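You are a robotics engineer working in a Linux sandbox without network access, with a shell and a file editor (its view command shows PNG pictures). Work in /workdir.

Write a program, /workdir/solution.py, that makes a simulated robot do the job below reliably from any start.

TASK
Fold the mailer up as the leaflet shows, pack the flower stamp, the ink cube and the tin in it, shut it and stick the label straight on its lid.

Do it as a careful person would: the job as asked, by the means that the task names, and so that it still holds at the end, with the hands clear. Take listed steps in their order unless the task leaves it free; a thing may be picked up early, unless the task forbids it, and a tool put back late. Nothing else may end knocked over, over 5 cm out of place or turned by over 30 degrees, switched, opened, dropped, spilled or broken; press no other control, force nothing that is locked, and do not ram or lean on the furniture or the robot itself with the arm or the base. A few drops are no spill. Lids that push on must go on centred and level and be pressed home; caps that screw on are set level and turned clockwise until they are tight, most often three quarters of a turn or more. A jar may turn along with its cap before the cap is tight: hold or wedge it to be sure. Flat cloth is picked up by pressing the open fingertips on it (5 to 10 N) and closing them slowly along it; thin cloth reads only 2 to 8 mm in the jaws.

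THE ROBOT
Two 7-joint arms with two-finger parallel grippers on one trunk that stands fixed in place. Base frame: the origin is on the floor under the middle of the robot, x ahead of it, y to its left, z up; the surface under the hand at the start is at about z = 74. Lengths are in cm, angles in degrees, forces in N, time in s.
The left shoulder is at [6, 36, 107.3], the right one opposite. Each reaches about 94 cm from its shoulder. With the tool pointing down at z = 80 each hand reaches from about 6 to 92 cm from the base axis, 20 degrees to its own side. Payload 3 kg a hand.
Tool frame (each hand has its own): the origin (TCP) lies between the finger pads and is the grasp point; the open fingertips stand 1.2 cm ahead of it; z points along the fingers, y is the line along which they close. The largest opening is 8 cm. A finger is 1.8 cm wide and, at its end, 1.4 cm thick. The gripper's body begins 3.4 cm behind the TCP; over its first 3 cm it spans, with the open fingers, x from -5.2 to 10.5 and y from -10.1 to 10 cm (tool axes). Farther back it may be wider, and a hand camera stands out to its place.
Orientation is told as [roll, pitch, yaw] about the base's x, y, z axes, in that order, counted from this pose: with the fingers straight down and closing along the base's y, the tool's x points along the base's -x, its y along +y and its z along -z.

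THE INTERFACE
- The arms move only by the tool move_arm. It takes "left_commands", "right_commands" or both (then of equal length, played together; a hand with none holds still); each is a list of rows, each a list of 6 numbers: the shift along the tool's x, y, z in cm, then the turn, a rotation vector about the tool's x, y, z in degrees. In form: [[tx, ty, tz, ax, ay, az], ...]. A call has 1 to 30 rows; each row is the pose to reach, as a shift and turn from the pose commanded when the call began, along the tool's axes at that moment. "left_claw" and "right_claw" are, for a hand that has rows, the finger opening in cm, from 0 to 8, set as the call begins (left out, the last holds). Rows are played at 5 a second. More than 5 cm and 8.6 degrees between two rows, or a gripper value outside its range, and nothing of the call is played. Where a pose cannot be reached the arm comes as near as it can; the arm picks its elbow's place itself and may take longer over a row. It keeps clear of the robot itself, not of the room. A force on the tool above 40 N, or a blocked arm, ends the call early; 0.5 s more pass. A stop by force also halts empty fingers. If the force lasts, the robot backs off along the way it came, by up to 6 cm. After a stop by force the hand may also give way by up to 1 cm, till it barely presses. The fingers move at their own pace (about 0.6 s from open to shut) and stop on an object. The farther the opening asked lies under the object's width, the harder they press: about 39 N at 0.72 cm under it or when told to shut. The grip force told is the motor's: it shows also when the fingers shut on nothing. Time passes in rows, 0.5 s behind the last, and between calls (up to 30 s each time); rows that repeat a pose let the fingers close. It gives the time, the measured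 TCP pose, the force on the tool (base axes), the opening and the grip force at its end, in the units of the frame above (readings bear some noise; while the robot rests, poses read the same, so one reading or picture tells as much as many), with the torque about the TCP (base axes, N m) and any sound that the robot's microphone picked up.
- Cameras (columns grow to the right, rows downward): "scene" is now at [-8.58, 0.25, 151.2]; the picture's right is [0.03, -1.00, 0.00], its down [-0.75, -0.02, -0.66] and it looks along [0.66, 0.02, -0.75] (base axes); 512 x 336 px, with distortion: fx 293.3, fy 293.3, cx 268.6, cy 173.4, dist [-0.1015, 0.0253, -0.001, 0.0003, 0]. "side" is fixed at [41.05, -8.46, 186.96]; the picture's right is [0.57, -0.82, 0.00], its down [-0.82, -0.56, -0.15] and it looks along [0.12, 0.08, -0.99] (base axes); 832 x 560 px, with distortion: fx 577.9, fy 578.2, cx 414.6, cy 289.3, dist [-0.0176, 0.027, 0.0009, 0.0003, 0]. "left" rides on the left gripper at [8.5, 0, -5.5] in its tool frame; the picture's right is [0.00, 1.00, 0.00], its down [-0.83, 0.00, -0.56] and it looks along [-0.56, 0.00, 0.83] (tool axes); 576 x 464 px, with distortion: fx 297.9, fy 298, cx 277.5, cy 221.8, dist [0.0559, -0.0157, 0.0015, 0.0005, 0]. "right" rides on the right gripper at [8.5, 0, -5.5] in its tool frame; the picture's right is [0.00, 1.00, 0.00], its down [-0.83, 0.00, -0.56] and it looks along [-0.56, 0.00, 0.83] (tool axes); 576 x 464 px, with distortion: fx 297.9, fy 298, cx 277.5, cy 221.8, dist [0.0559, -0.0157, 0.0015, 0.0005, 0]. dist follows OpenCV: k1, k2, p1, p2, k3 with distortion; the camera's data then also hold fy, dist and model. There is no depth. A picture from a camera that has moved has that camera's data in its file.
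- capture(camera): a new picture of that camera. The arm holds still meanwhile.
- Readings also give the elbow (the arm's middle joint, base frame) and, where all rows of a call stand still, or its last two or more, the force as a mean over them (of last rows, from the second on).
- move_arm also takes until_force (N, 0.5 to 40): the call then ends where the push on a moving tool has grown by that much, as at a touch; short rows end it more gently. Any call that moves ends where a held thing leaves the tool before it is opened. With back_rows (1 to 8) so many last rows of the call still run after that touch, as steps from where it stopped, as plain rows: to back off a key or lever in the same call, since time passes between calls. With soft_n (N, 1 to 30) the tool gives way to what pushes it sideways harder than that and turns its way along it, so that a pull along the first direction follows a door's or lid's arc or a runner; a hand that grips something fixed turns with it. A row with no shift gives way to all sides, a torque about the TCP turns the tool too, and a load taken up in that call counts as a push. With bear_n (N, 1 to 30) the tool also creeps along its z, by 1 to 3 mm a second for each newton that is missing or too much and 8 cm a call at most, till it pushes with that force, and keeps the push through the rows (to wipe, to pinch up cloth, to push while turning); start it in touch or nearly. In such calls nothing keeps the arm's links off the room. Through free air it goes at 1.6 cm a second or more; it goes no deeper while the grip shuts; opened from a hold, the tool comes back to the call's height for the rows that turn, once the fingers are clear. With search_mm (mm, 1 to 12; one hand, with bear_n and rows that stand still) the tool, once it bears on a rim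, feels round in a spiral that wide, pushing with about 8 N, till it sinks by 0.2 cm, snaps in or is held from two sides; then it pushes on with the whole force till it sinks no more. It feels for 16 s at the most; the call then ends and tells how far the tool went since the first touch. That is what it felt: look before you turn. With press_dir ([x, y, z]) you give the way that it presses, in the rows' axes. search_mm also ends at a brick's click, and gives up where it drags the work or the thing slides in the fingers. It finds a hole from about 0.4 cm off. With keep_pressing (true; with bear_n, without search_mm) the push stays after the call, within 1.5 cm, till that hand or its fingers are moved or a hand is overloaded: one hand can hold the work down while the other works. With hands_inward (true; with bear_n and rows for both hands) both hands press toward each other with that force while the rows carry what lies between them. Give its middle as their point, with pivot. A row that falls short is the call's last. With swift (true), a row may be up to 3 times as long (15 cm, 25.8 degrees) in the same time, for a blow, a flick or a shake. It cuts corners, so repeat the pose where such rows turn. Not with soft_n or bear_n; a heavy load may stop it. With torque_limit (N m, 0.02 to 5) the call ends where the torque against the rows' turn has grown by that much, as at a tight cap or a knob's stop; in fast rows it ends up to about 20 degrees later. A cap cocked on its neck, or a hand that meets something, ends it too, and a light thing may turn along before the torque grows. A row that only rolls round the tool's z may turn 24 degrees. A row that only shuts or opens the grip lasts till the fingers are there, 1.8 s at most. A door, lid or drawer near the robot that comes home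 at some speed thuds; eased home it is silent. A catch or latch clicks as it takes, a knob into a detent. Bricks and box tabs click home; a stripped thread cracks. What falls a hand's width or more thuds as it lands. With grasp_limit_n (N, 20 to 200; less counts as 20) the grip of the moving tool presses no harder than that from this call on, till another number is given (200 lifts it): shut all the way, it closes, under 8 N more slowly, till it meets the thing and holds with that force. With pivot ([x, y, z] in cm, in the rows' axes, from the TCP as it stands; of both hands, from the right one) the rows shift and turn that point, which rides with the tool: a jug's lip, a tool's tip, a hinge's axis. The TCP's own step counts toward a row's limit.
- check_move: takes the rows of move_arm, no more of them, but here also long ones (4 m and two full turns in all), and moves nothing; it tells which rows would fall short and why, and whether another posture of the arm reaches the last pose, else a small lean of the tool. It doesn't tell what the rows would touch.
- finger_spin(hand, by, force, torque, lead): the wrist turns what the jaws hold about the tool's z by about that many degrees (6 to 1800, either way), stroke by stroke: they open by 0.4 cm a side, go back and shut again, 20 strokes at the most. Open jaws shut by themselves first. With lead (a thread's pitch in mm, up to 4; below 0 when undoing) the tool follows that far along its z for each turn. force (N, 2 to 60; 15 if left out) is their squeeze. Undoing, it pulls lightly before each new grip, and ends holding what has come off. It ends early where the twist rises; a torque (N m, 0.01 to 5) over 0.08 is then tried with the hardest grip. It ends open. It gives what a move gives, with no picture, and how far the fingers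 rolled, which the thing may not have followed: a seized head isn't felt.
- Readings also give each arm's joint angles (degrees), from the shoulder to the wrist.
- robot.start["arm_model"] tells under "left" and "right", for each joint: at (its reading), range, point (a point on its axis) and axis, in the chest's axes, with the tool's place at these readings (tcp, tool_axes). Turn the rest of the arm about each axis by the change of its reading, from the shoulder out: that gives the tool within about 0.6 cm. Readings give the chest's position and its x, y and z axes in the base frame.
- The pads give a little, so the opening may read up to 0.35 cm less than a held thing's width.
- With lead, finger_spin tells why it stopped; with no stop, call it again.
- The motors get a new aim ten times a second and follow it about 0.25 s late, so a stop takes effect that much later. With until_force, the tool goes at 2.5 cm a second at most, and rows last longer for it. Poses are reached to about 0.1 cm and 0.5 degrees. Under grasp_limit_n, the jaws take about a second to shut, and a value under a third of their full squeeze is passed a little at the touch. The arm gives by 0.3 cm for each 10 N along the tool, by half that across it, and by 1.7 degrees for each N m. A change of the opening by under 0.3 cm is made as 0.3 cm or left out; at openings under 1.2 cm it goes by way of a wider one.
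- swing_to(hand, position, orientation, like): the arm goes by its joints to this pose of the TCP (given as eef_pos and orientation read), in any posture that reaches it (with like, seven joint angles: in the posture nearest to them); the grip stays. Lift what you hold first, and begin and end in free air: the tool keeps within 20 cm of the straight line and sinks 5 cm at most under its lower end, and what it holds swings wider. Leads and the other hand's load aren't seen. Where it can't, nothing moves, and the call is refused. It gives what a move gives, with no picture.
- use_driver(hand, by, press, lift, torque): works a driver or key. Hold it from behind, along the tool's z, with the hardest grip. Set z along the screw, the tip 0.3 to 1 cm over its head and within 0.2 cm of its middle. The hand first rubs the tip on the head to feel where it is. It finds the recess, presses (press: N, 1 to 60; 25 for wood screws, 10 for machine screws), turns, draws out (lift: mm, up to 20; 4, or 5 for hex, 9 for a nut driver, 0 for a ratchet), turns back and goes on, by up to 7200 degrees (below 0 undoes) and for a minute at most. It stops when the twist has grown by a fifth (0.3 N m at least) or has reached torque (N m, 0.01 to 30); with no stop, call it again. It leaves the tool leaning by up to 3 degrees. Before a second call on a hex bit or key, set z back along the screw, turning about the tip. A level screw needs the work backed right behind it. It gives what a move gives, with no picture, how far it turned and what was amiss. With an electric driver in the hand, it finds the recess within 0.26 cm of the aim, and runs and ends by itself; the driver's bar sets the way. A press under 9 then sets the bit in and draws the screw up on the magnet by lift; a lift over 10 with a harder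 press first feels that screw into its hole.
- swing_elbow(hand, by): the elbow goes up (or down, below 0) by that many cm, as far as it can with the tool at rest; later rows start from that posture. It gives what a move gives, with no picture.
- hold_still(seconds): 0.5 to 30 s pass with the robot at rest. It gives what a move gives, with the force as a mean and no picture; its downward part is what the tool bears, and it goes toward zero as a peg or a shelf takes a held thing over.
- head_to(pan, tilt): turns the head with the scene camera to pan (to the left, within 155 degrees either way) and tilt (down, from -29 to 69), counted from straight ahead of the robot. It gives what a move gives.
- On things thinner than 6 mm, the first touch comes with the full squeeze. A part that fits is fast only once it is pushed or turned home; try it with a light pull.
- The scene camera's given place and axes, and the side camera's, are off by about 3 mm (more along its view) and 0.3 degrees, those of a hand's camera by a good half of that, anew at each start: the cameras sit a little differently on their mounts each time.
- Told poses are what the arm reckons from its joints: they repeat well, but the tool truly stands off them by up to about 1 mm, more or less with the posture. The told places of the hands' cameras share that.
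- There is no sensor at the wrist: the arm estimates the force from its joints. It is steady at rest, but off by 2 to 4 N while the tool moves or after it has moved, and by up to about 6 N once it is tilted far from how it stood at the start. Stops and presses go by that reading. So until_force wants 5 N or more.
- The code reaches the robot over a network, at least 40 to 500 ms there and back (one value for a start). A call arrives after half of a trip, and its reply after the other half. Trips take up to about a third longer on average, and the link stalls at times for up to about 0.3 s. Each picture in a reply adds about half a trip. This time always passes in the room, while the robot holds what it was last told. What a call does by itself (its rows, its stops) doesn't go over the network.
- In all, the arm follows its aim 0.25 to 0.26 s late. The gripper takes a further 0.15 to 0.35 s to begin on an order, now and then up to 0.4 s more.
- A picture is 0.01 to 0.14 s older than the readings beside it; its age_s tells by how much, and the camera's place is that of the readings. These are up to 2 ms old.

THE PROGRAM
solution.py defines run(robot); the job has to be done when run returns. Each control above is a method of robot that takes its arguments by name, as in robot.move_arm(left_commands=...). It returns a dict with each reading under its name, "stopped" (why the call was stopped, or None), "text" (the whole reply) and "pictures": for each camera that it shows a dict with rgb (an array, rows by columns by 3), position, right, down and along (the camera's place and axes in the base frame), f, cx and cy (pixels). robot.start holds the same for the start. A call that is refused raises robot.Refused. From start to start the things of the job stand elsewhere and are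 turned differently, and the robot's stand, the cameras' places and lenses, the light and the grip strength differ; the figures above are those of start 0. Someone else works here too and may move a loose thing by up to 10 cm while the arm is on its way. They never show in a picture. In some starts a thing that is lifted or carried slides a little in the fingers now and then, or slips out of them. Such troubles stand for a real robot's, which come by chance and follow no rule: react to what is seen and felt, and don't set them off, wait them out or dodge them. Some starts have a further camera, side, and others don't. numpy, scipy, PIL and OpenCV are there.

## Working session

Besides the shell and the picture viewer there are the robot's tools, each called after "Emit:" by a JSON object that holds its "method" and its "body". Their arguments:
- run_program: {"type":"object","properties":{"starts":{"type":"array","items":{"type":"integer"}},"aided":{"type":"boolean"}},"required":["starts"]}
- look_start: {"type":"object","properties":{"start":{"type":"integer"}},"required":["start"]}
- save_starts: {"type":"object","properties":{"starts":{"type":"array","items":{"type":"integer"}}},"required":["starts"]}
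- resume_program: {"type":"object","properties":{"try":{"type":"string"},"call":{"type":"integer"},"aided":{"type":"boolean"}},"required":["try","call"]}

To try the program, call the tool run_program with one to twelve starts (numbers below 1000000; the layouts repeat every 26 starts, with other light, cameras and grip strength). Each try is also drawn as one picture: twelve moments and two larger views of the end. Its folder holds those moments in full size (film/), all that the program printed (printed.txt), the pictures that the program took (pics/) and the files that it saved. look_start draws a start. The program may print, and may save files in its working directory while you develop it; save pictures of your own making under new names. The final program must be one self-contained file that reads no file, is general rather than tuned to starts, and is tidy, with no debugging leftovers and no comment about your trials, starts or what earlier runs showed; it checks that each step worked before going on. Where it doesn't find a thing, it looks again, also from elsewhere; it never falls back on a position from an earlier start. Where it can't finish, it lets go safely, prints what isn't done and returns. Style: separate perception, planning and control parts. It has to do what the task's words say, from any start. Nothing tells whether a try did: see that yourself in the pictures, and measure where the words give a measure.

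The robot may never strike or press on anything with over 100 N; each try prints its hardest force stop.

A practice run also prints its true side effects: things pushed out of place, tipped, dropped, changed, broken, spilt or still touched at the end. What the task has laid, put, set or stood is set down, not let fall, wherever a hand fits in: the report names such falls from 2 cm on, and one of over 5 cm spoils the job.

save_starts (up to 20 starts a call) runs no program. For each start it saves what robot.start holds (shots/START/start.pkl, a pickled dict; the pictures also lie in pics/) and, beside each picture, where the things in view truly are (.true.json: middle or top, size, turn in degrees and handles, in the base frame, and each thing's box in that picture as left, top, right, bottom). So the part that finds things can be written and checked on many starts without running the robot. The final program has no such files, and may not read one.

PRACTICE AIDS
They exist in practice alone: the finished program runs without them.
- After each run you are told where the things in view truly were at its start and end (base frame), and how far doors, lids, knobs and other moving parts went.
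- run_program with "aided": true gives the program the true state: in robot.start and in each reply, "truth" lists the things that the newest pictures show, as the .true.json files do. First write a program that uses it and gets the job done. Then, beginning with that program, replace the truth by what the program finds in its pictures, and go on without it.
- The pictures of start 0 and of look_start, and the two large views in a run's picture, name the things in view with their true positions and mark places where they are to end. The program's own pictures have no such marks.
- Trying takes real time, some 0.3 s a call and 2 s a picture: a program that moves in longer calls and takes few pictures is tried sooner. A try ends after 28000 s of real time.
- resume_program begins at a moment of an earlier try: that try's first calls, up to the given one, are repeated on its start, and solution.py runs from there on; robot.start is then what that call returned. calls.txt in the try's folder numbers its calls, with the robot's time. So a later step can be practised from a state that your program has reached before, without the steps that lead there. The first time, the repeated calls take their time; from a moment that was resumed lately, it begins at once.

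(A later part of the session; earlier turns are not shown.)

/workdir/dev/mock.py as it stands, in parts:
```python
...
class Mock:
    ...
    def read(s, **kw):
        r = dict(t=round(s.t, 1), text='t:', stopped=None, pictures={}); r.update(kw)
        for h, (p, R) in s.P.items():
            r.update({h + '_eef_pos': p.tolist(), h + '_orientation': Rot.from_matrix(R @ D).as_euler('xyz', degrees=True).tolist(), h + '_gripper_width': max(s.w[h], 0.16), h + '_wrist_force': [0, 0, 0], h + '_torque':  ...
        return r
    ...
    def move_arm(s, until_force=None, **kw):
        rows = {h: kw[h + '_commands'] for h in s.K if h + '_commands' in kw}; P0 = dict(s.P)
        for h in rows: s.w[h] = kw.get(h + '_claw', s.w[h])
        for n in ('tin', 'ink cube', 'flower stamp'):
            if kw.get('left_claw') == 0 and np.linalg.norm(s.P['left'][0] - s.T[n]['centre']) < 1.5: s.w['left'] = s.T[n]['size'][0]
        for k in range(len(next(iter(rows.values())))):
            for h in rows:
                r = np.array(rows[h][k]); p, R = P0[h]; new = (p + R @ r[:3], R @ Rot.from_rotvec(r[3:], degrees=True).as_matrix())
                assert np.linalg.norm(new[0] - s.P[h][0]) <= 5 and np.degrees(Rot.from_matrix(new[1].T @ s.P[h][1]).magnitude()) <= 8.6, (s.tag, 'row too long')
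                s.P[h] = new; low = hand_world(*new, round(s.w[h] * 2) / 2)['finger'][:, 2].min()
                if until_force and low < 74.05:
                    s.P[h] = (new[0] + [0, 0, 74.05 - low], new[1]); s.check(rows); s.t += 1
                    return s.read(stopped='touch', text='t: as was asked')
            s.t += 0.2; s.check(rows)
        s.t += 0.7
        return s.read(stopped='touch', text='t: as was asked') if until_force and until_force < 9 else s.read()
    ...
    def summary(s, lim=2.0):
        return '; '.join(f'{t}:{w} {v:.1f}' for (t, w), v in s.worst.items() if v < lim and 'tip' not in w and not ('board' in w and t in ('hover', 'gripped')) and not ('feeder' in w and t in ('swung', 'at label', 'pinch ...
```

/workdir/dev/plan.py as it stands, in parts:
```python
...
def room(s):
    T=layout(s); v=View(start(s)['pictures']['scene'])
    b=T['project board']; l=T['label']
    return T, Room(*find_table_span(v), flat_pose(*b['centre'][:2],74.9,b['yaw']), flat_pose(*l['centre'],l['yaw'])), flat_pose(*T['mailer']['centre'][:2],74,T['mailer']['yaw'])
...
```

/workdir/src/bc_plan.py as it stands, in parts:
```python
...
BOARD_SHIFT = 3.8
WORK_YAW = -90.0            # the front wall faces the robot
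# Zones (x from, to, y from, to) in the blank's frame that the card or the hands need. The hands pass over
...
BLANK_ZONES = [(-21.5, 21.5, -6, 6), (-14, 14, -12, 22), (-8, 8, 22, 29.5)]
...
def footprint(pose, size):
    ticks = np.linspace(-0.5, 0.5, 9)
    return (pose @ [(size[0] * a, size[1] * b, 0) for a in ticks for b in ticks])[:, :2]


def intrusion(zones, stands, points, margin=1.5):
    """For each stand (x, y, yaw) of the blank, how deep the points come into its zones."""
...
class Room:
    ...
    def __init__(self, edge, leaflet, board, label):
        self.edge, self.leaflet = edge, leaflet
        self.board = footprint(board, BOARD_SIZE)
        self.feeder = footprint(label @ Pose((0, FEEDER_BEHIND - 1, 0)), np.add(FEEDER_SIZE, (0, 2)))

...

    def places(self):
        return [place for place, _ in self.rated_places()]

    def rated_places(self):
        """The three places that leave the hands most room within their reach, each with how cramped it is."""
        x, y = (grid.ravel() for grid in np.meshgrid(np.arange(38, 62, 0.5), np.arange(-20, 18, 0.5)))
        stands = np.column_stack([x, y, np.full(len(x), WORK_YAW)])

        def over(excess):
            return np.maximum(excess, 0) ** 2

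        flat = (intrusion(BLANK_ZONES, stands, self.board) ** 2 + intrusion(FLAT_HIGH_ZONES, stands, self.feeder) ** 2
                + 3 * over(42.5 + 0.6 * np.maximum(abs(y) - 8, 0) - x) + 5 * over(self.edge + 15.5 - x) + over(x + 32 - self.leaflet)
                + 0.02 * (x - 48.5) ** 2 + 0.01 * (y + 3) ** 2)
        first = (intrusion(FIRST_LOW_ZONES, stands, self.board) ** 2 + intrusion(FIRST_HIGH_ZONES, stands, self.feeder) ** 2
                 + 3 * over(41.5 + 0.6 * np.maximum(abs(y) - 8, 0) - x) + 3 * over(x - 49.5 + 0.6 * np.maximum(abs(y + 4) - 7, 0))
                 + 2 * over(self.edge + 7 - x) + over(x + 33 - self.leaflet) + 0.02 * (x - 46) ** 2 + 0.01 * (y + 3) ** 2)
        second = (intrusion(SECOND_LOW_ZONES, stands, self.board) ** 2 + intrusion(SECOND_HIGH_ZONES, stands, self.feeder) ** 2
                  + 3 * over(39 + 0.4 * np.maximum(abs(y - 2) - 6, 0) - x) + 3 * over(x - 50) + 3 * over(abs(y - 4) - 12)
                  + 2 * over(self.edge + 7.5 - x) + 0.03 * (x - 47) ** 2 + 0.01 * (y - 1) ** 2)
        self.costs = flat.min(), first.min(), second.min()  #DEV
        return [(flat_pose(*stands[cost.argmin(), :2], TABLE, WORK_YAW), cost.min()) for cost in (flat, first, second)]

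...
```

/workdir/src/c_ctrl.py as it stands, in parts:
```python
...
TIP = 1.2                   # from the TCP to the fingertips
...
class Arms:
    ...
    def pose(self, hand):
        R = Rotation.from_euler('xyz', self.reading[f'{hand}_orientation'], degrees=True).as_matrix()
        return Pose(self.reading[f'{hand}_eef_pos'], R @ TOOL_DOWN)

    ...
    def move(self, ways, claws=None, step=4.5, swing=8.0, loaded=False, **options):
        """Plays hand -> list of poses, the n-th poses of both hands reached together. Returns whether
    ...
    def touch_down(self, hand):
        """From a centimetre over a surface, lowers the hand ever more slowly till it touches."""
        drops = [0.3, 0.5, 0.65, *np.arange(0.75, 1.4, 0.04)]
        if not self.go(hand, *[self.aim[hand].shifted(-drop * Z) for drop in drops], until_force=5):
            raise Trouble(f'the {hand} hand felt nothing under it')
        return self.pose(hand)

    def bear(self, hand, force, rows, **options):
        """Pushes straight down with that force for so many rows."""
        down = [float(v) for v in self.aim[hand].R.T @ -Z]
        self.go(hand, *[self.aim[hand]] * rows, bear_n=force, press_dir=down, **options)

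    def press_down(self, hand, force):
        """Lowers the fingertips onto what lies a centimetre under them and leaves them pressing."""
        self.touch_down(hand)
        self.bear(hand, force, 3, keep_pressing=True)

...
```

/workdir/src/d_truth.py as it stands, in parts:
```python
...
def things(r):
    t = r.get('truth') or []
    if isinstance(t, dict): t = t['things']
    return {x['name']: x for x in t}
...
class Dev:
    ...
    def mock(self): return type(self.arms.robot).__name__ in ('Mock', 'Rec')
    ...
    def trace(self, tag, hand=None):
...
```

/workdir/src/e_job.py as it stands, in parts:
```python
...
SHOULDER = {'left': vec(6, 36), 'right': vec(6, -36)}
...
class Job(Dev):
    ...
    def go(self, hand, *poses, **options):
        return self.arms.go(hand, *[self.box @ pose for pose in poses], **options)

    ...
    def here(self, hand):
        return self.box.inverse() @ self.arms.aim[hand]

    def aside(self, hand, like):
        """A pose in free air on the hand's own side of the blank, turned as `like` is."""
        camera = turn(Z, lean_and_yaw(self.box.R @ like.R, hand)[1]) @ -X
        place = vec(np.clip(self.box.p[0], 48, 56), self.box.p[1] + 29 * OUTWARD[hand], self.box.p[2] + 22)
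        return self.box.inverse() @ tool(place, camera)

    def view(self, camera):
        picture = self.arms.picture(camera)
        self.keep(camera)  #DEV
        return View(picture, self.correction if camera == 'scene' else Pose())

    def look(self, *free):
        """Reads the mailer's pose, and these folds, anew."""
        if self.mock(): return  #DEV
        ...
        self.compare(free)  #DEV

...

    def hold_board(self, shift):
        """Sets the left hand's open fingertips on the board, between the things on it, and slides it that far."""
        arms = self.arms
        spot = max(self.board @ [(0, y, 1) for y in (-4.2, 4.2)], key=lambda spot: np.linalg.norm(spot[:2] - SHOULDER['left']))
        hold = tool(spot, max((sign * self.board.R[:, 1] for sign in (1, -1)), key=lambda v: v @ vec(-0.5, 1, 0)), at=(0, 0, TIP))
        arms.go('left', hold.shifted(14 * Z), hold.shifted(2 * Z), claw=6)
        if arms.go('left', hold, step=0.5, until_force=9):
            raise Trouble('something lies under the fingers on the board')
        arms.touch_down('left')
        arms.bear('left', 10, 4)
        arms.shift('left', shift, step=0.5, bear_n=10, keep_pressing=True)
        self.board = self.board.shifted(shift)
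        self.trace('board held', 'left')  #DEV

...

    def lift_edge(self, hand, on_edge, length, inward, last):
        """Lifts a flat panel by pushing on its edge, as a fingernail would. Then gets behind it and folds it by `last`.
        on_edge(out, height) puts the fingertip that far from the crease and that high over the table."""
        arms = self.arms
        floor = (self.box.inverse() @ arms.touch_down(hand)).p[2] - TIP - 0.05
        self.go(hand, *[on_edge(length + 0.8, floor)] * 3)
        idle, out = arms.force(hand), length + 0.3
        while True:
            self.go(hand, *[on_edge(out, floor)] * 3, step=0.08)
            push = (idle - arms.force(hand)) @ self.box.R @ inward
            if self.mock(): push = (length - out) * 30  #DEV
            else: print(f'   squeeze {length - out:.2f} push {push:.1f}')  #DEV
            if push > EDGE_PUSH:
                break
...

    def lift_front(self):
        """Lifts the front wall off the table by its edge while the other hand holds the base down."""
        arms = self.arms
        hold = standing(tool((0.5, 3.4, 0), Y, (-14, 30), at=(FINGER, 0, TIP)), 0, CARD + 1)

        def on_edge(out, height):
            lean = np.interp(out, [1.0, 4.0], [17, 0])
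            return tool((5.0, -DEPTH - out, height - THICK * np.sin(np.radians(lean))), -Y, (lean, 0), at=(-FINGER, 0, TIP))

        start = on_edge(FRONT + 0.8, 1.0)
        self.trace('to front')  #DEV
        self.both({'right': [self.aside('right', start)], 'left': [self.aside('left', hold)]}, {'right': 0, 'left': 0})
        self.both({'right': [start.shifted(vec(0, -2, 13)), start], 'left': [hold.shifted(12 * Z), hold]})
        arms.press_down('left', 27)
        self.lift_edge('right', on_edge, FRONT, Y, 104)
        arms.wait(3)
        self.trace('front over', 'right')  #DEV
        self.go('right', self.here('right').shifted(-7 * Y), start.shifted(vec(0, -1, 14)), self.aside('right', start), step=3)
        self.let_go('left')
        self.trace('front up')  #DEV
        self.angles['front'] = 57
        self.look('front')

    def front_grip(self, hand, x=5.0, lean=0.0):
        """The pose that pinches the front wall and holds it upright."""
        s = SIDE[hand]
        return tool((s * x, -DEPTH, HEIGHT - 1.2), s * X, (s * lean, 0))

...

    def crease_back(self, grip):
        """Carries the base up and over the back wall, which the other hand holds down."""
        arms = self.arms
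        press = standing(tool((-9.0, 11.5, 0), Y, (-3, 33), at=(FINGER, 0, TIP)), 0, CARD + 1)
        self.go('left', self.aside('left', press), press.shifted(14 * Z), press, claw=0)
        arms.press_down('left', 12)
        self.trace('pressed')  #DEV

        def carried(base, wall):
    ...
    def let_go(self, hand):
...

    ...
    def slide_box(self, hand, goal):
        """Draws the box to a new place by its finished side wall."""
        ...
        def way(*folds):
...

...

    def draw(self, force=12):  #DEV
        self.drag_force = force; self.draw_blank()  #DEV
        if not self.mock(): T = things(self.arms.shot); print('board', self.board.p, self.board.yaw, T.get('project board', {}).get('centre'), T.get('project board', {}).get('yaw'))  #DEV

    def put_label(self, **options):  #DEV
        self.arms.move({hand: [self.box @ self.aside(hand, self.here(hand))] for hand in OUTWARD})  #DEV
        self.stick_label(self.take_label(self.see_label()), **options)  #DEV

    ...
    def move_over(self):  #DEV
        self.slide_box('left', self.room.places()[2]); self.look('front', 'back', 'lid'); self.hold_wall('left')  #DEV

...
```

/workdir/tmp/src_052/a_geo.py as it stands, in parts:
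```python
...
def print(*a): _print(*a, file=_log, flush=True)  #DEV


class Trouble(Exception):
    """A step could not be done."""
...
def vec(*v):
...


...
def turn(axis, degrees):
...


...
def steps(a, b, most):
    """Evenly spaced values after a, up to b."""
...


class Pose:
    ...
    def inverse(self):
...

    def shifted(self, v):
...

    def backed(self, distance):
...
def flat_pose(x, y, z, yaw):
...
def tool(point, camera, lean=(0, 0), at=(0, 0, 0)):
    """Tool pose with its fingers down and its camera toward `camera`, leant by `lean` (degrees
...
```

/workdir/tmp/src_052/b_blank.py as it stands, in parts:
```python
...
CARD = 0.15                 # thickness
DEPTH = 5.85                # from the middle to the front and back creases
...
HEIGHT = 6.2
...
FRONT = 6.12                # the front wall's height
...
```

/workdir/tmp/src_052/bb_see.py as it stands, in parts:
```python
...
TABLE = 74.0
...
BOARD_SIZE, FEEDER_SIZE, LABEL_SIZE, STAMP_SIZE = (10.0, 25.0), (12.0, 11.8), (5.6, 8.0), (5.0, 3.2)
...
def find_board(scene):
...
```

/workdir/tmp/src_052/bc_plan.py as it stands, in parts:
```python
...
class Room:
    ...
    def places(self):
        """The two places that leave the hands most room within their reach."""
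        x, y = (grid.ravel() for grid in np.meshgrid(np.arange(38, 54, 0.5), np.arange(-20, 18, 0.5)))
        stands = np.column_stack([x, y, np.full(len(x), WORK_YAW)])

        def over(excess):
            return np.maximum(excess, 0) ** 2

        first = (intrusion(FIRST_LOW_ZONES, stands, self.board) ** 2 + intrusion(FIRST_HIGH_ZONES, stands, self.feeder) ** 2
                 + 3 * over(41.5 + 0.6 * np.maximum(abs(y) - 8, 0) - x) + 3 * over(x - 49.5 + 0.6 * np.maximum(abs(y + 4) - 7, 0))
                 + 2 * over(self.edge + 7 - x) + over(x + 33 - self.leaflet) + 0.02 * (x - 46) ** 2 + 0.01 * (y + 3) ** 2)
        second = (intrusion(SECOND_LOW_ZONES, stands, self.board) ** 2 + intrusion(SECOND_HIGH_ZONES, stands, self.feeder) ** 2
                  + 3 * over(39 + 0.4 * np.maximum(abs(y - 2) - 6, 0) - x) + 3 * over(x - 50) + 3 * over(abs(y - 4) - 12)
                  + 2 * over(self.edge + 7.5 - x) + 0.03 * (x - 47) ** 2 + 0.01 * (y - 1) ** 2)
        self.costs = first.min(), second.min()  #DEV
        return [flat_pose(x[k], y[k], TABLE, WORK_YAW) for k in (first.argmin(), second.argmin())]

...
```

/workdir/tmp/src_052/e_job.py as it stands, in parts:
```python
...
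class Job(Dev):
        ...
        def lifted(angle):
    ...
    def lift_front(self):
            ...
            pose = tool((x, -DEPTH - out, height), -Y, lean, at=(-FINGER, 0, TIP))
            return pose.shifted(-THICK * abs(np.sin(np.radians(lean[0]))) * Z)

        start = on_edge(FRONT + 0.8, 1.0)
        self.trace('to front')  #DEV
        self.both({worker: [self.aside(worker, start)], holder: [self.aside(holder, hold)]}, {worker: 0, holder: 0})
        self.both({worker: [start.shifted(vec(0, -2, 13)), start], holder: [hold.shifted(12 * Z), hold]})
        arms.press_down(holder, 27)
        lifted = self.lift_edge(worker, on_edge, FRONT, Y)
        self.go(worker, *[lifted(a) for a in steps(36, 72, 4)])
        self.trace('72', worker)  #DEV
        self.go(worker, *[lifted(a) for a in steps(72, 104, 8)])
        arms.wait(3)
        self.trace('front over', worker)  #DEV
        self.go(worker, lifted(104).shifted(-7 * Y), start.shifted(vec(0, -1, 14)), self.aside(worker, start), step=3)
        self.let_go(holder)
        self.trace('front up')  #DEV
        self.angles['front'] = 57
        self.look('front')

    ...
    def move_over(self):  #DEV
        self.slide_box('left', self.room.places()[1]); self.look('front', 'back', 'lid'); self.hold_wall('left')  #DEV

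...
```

```bash
cd /workdir && python3 - <<'E'
old=open('tmp/src_052/e_job.py').read()
p='src/e_job.py'; s=open(p).read()
a=s.index('    def hold_board('); b=s.index('    def lift_edge(')
s=s[:a]+'''    def clear_board(self):
        """Slides the board aside a little where it lies on the blank or leaves too little room."""
        arms, shift = self.arms, self.room.make_room(self.box)
        if not shift.any():
            return
        spot = max(self.board @ [(0, y, 1) for y in (-4.2, 4.2)], key=lambda spot: np.linalg.norm(spot[:2] - SHOULDER['left']))
        on_board = tool(spot, max((sign * self.board.R[:, 1] for sign in (1, -1)), key=lambda v: v @ vec(-0.5, 1, 0)), at=(0, 0, TIP))
        on_blank = self.box @ tool((4, 0, CARD + 1), self.box.R.T @ -Y, at=(0, 0, TIP))
        arms.move({'left': [on_board.shifted(14 * Z), on_board.shifted(2 * Z)],
                   'right': [on_blank.shifted(14 * Z), on_blank]}, {'left': 6, 'right': 5})
        arms.press_down('right', 20)
        if not arms.go('left', on_board, step=0.5, until_force=9):
            arms.touch_down('left')
            arms.bear('left', 9, 4)
            arms.shift('left', shift, step=0.4, bear_n=9)
            self.board = self.board.shifted(shift)
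        self.trace(f'board slid {shift}', 'left')  #DEV
        self.let_go('left')
        self.let_go('right')
        self.look()
        self.board = find_board(self.view('scene')) or self.board if not self.mock() else self.board
        self.room.set_board(self.board)
        if not self.mock(): T = things(self.arms.shot); print('board', self.board.p, self.board.yaw, T.get('project board', {}).get('centre'), T.get('project board', {}).get('yaw'))  #DEV

'''+s[b:]
a=s.index('    def lift_front('); b=s.index('    def front_grip(')
lf=old[old.index('    def lift_front('):old.index('    def front_grip(')]
lf=lf.replace('''        lifted = self.lift_edge(worker, on_edge, FRONT, Y)
        self.go(worker, *[lifted(a) for a in steps(36, 72, 4)])
        self.trace('72', worker)  #DEV
        self.go(worker, *[lifted(a) for a in steps(72, 104, 8)])
''','''        self.lift_edge(worker, on_edge, FRONT, Y, 104)
''').replace("lifted(104).shifted(-7 * Y)","self.here(worker).shifted(-7 * Y)")
s=s[:a]+lf+s[b:]
s=s.replace('''        floor = (self.box.inverse() @ arms.touch_down(hand)).p[2] - TIP - 0.05
''','''        floor = arms.pose(hand).p[2] - TIP - TABLE - 0.04 if arms.touch_down(hand) else -0.1       # it may overhang the table
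'''.replace("floor = arms.pose(hand).p[2] - TIP - TABLE - 0.04 if arms.touch_down(hand) else -0.1       # it may overhang the table","touched = arms.touch_down(hand)       # there is no table beside an edge that overhangs it\n        floor = self.here(hand).p[2] - TIP - 0.04 if touched else -0.1"))
a=s.index('    def front_grip('); b=s.index('    def crease_back(')
s=s[:a]+'''    def front_grip(self, lean):
        """The pose that pinches the front wall and holds it upright."""
        return tool((5.0, -DEPTH, HEIGHT - 1.2), X, (lean, 0))

    def take_front(self, grip):
        """Closes the jaws round the front wall where it leans, which draws the blank under the hand."""
        ahead = -4.0 / np.tan(np.radians(self.angles['front'])) * Y
        over = grip.shifted(ahead)
        self.go('right', self.aside('right', grip), over.backed(9), over.backed(4), claw=6)
        self.go('right', over.backed(-0.3), step=2)
        self.go('right', *[over.backed(-0.3)] * 3, over, over, claw=0)
        self.box = self.box @ Pose(ahead)

    def place_blank(self, crease=True):
        goal, grip, leant = self.room.places()[0], self.front_grip(0), self.front_grip(18)
        self.trace('to pinch')  #DEV
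        self.take_front(grip)
        self.trace('pinched', 'right')  #DEV
        frames = self.room.way(self.box, goal)
        self.arms.go('right', *[frame @ grip.shifted(0.3 * Z) for frame in frames], goal @ grip, step=2.5, swing=6)
        self.box = goal
        self.trace('placed', 'right')  #DEV
        self.go('right', grip, grip, leant, claw=1.3)
        self.go('right', *[leant] * 3, claw=0)
        self.trace('pinched again', 'right')  #DEV
        if not crease: self.go('right', *[grip] * 3, claw=7); self.go('right', grip.backed(9), self.aside('right', grip)); self.angles['front'] = 55; return self.look('front')  #DEV
        self.crease_back(leant)

'''+s[b:]
s=s.replace("self.slide_box('left', self.room.places()[2])","self.slide_box('left', self.room.places()[1])")
a=s.index('    def draw(self'); b=s.index('    def put_label(')
s=s[:a]+s[b:]
open(p,'w').write(s)

p='src/c_ctrl.py'; s=open(p).read()
s=s.replace('''lowers the hand ever more slowly till it touches."""''','''lowers the hand ever more slowly. Returns whether it touched."""''')
s=s.replace('''        if not self.go(hand, *[self.aim[hand].shifted(-drop * Z) for drop in drops], until_force=5):
            raise Trouble(f'the {hand} hand felt nothing under it')
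        return self.pose(hand)
''','''        return self.go(hand, *[self.aim[hand].shifted(-drop * Z) for drop in drops], until_force=5)
''').replace('''        self.touch_down(hand)
        self.bear(''','''        if not self.touch_down(hand):
            raise Trouble(f'the {hand} hand felt nothing under it')
        self.bear(''')
open(p,'w').write(s)

s=open('tmp/src_052/bc_plan.py').read()
s=s.replace('''WORK_YAW = -90.0 ''','''BOARD_SHIFT = 3.8           # little enough to leave the board in its place
WORK_YAW = -90.0 ''')
s=s.replace('''        self.board = footprint(board, BOARD_SIZE)
''','''        self.set_board(board)
''')
s=s.replace('''    def places(self):
        """The two places that leave the hands most room within their reach."""
''','''    def set_board(self, board):
        self.board = footprint(board, BOARD_SIZE)

    def make_room(self, box):
        """The shift of the board, if one is needed, that frees the blank at `box` and leaves most room for the work."""
        def cramped(shift):
            board = self.board + shift[:2]
            overlap = intrusion(BLANK_ZONES, (*box.p[:2], box.yaw), board, margin=0.3)
            return 20 * overlap + self.rated_places(board)[0][1] + 1.5 * shift.any() + max(self.edge - board[:, 0].min(), 0)

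        return min([np.zeros(3)] + [turn(Z, a) @ Y * BOARD_SHIFT for a in range(-60, 61, 20)], key=cramped)

    def places(self):
        return [place for place, _ in self.rated_places(self.board)]

    def rated_places(self, board):
        """The two places that leave the hands most room within their reach, each with how cramped it is."""
''')
s=s.replace("stands, self.board) ** 2","stands, board) ** 2")
s=s.replace('''        return [flat_pose(x[k], y[k], TABLE, WORK_YAW) for k in (first.argmin(), second.argmin())]''','''        return [(flat_pose(*stands[cost.argmin(), :2], TABLE, WORK_YAW), cost.min()) for cost in (first, second)]''')
open('src/bc_plan.py','w').write(s)

p='dev/mock.py'; s=open(p).read()
s=s.replace('''        for k in range(len(next(iter(rows.values())))):
''','''        if kw.get('bear_n') == 9 and 'left' in rows:
            d = P0['left'][1] @ np.array(rows['left'][-1][:3])
            for n in ('project board', 'tin', 'ink cube', 'flower stamp'): s.T[n]['centre'] = list(np.add(s.T[n]['centre'], d))
        for k in range(len(next(iter(rows.values())))):
''')
s=s.replace("not ('board' in w and t in ('hover', 'gripped'))","not ('board' in w and (t in ('hover', 'gripped', '') or 'board slid' in t))").replace("t in ('swung', 'at label', 'pinched') and v > 0.5","t in ('swung', 'at label') and v > 0.5")
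open(p,'w').write(s)
E
sed -i 's/survey draw lift_front/survey clear_board lift_front/' build
./build survey clear_board lift_front "place_blank(False)" "hold_flap('right')" "lift_flap('left')"; time OMP_NUM_THREADS=1 LIM=0.75 python3 dev/runmock.py | cut -c1-350 | grep -v -E "t=[0-9]+ $"; cd dev; cat > q.py <<'E'
from plan import *
for s in range(26):
    T,r,b=room(s); t=time.time(); sh=r.make_room(b)
    if sh.any(): r.board+=sh[:2]; print(s, sh, [(p.p[:2].tolist(), round(c,1)) for p,c in r.rated_places(r.board)], intrusion(BLANK_ZONES,(*b.p[:2],b.yaw),r.board,0), round(time.time()-t,1))
E
OMP_NUM_THREADS=1 python3 q.py
```

```text
1 (-19) t=105 to pinch:r.feeder 0.5
12 (138) t=111 edge beyond 0.15 floor 0.01:arms 0.7; 36:arms -0.5; 64:arms 0.0; behind:arms -2.4; front over:arms -0.9
13 (-105) t=105 to front:l.j4 0.0
16 (-102) t=131 to front:l.j4 0.0; pinched again:r.feeder -0.5
19 (-81) t=136 pinched again:r.feeder 0.5; pinched again:l.board 0.1
24 (-32) t=130 to front:r.feeder 0.3; 64:r.feeder 0.4; front over:r.feeder 0.2; pinched again:l.board 0.6
9 [1.3  3.57 0.  ] [([45.0, 2.0], np.float64(0.3)), ([44.5, 11.0], np.float64(1.3))] 0.0 0.3
11 [3.29 1.9  0.  ] [([43.5, -3.0], np.float64(0.1)), ([47.0, 0.5], np.float64(0.0))] 0.0 0.3
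16 [0.  3.8 0. ] [([41.5, 6.5], np.float64(10.3)), ([46.0, 16.5], np.float64(4.6))] 0.0 0.3
18 [0.  3.8 0. ] [([42.0, -3.0], np.float64(0.3)), ([45.0, 11.0], np.float64(1.1))] 0.0 0.2
19 [0.  3.8 0. ] [([41.0, 0.0], np.float64(9.7)), ([47.0, 7.5], np.float64(0.4))] 0.0 0.2
22 [1.3  3.57 0.  ] [([50.5, -6.0], np.float64(5.5)), ([51.0, 1.0], np.float64(5.5))] 0.0 0.2
23 [3.29 1.9  0.  ] [([42.0, 9.0], np.float64(8.8)), ([44.5, 16.0], np.float64(6.0))] 0.0 0.2
24 [0.  3.8 0. ] [([44.5, -13.0], np.float64(1.2)), ([47.0, 0.5], np.float64(0.0))] 0.0 0.3
real	0m31.012s
user	0m59.465s
sys	0m1.541s
```

```bash
cd /workdir && ls && wc -l src/*.py && cat build && cat src/a_geo.py src/b_blank.py
```

```text
L
S
T
build
dev
pics
runs
shots
solution.py
src
start0
tmp
  117 src/a_geo.py
   67 src/b_blank.py
  236 src/bb_see.py
   86 src/bc_plan.py
  132 src/c_ctrl.py
   73 src/d_truth.py
  729 src/e_job.py
   15 src/z_run.py
 1455 total
#!/usr/bin/env python3
import sys; sys.path.insert(0, '/workdir/dev')
from layouts import layout
S = {None: []}; keys = [None]
for a in sys.argv[1:]:
    if a[0] == '@': keys = [int(n) for n in a[1:].split(',')]
    else:
        for k in keys: S.setdefault(k, []).extend('survey clear_board lift_front place_blank first_half left_half move_over right_half pack_all wings lid put_label'.split() if a == 'all' else [a])
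C = {n: [*layout(n)['mailer']['centre'][:2], layout(n)['mailer']['yaw']] for n in S if n is not None}
open('/workdir/solution.py', 'w').write(''.join(open(f'/workdir/src/{f}.py').read() for f in 'a_geo b_blank bb_see bc_plan c_ctrl d_truth e_job z_run'.split()) + f'STAGES = {S}\nCENTRES = {C}\n')
import re
from collections import namedtuple

import numpy as np
import cv2
from scipy.spatial.transform import Rotation
import pickle, traceback  #DEV
np.set_printoptions(precision=2, suppress=True, linewidth=200)  #DEV
_log = open('log.txt', 'w'); _print = print  #DEV
def print(*a): _print(*a, file=_log, flush=True)  #DEV


class Trouble(Exception):
    """A step could not be done."""


# ---------------------------------------------------------------------------
# Geometry
# ---------------------------------------------------------------------------

X, Y, Z = np.eye(3)
TOOL_DOWN = np.diag([-1.0, 1.0, -1.0])
OUTWARD = {'left': 1.0, 'right': -1.0}      # along the base's y
OTHER = {'left': 'right', 'right': 'left'}


def vec(*v):
    return np.array(v, float)


def unit(v):
    return np.asarray(v, float) / np.linalg.norm(v)


def turn(axis, degrees):
    return Rotation.from_rotvec(unit(axis) * np.radians(degrees)).as_matrix()


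def heading(v):
    return np.degrees(np.arctan2(v[1], v[0]))


def wrapped(degrees, middle=0.0, period=360.0):
    return (degrees - middle + period / 2) % period - period / 2 + middle


def steps(a, b, most):
    """Evenly spaced values after a, up to b."""
    return np.linspace(a, b, int(np.ceil(abs(b - a) / most)) + 1)[1:]


class Pose:
    def __init__(self, p=(0, 0, 0), R=None):
        self.p = np.array(p, float)
        self.R = np.eye(3) if R is None else R

    def __matmul__(self, other):
        if isinstance(other, Pose):
            return Pose(self.p + self.R @ other.p, self.R @ other.R)
        return np.asarray(other, float) @ self.R.T + self.p

    def inverse(self):
        return Pose(-self.R.T @ self.p, self.R.T)

    def shifted(self, v):
        return Pose(self.p + v, self.R)

    def backed(self, distance):
        return self.shifted(-distance * self.R[:, 2])

    def turned(self, point, axis, degrees):
        G = turn(axis, degrees)
        return Pose(point + G @ (self.p - point), G @ self.R)

    @property
    def yaw(self):
        return heading(self.R[:, 0])


def flat_pose(x, y, z, yaw):
    return Pose((x, y, z), turn(Z, yaw))


def tool(point, camera, lean=(0, 0), at=(0, 0, 0)):
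    """Tool pose with its fingers down and its camera toward `camera`, leant by `lean` (degrees
    toward x and y) and placed so that the tool's point `at` lies on `point`."""
    R = turn(Z, heading(camera) - 180) @ TOOL_DOWN
    R = Rotation.from_rotvec(np.radians([-lean[1], lean[0], 0])).as_matrix() @ R
    return Pose(np.asarray(point, float) - R @ np.asarray(at, float), R)


def lean_and_yaw(R, hand):
    """Splits a tool's turn into a lean (rotation vector) and a yaw within that wrist's range."""
    axis = np.cross(-Z, R[:, 2])
    size = np.linalg.norm(axis)
    lean = axis / max(size, 1e-9) * np.arctan2(size, -R[2, 2])
    upright = Rotation.from_rotvec(-lean).as_matrix() @ R @ TOOL_DOWN
    return lean, wrapped(heading(upright[:, 0]), -90 * OUTWARD[hand])


def turn_between(a, b, hand):
    """Lean and yaw at a, and their changes on the way to b."""
    (lean_a, yaw_a), (lean_b, yaw_b) = lean_and_yaw(a.R, hand), lean_and_yaw(b.R, hand)
    short_way = wrapped(yaw_b - yaw_a)
    return lean_a, yaw_a, lean_b - lean_a, short_way if abs(short_way) < 20 else yaw_b - yaw_a


def between(a, b, share, hand):
    lean, yaw, more_lean, more_yaw = turn_between(a, b, hand)
    R = Rotation.from_rotvec(lean + more_lean * share).as_matrix() @ turn(Z, yaw + more_yaw * share) @ TOOL_DOWN
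    return Pose(a.p + (b.p - a.p) * share, R)


def rows_needed(a, b, hand, step, swing):
    _, _, more_lean, more_yaw = turn_between(a, b, hand)
    angle = 1.05 * np.hypot(np.degrees(np.linalg.norm(more_lean)), more_yaw)
    return max(1, int(np.ceil(max(np.linalg.norm(b.p - a.p) / step, angle / swing) - 1e-6)))


# ---------------------------------------------------------------------------
# The blank. Its frame: origin under the middle of the base, x to the right, y toward the lid.
# ---------------------------------------------------------------------------

CARD = 0.15                 # thickness
DEPTH = 5.85                # from the middle to the front and back creases
WIDTH = 8.58                # from the middle to the side creases
HEIGHT = 6.2
SIDE_TOP = 6.37             # the top of a finished side wall
FRONT = 6.12                # the front wall's height
EAR_X, WING_X, LID_LENGTH = 8.35, 7.74, 11.46
FLAP_EDGE = 21.35
FRONT_CREASE, BACK_CREASE = vec(0, -DEPTH, CARD / 2), vec(0, DEPTH, CARD / 2)


def make_panels():
    """name -> (parent, point on the crease, axis of folding, outline on the flat blank)"""
    def mirrored(outline):
        return [(-x, y) for x, y in outline[::-1]]

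    def whole(half):
        return half + mirrored(half)

    panels = {
        'base': (None, None, None, whole([(WIDTH, -DEPTH), (WIDTH, DEPTH)])),
        'front': ('base', (0, -DEPTH), (-1, 0),
                  whole([(0.5, -11.1), (0.95, -11.55), (1.05, -11.97), (EAR_X, -11.97), (EAR_X, -DEPTH)])),
        'back': ('base', (0, DEPTH), (1, 0), whole([(EAR_X, DEPTH), (EAR_X, 12.05)])),
        'lid': ('back', (0, 12.05), (1, 0), whole([(WING_X, 12.05), (WING_X, 23.51)])),
        'tuck': ('lid', (0, 23.51), (1, 0),
                 whole([(7.38, 23.51), (7.38, 26.9), (7.1, 28.05), (6.3, 28.95), (5.1, 29.27)]))}
    ear = [(EAR_X, 5.97), (13.5, 5.97), (13.8, 6.3), (13.8, 10.2), (11.2, 11.7), (EAR_X, 11.9)]
    side = {
        'outer': ('base', WIDTH, [(WIDTH, -5.9), (14.8, -5.9), (14.8, 5.9), (WIDTH, 5.9)]),
        'top': ('outer', 14.8, [(14.8, -5.62), (15.27, -5.62), (15.27, 5.62), (14.8, 5.62)]),
        'inner': ('top', 15.27, [(15.27, -5.62), (21.35, -5.28), (21.35, 5.28), (15.27, 5.62)]),
        'front ear': ('front', EAR_X, [(x, -y) for x, y in ear[::-1]]),
        'back ear': ('back', EAR_X, ear),
        'wing': ('lid', WING_X, [(WING_X, 12.2), (9.0, 12.55), (10.5, 13.45), (12.0, 15.0), (13.2, 17.15),
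                                 (13.2, 21.1), (WING_X, 23.05)])}
    for hand, sign in (('right', 1), ('left', -1)):
        for name, (parent, x, outline) in side.items():
            panels[f'{hand} {name}'] = (f'{hand} {parent}' if parent in side else parent, (sign * x, 0), (0, -sign),
                                        outline if sign > 0 else mirrored(outline))
    return panels


PANELS = make_panels()


def panel_poses(angles):
    poses = {'base': Pose()}
    for name, (parent, point, axis, _) in PANELS.items():
        if parent:
            poses[name] = poses[parent] @ Pose().turned(vec(*point, CARD / 2), vec(*axis, 0), angles.get(name, 0.0))
    return poses


def panel_outlines(angles):
    return {name: pose @ [(x, y, CARD / 2) for x, y in PANELS[name][3]] for name, pose in panel_poses(angles).items()}


def on_panel(angles, name, x, y, inside=0.0):
    """Where a point of the flat blank, `inside` over a panel's middle plane, is with these folds."""
    return panel_poses(angles)[name] @ vec(x, y, CARD / 2 + inside)
```

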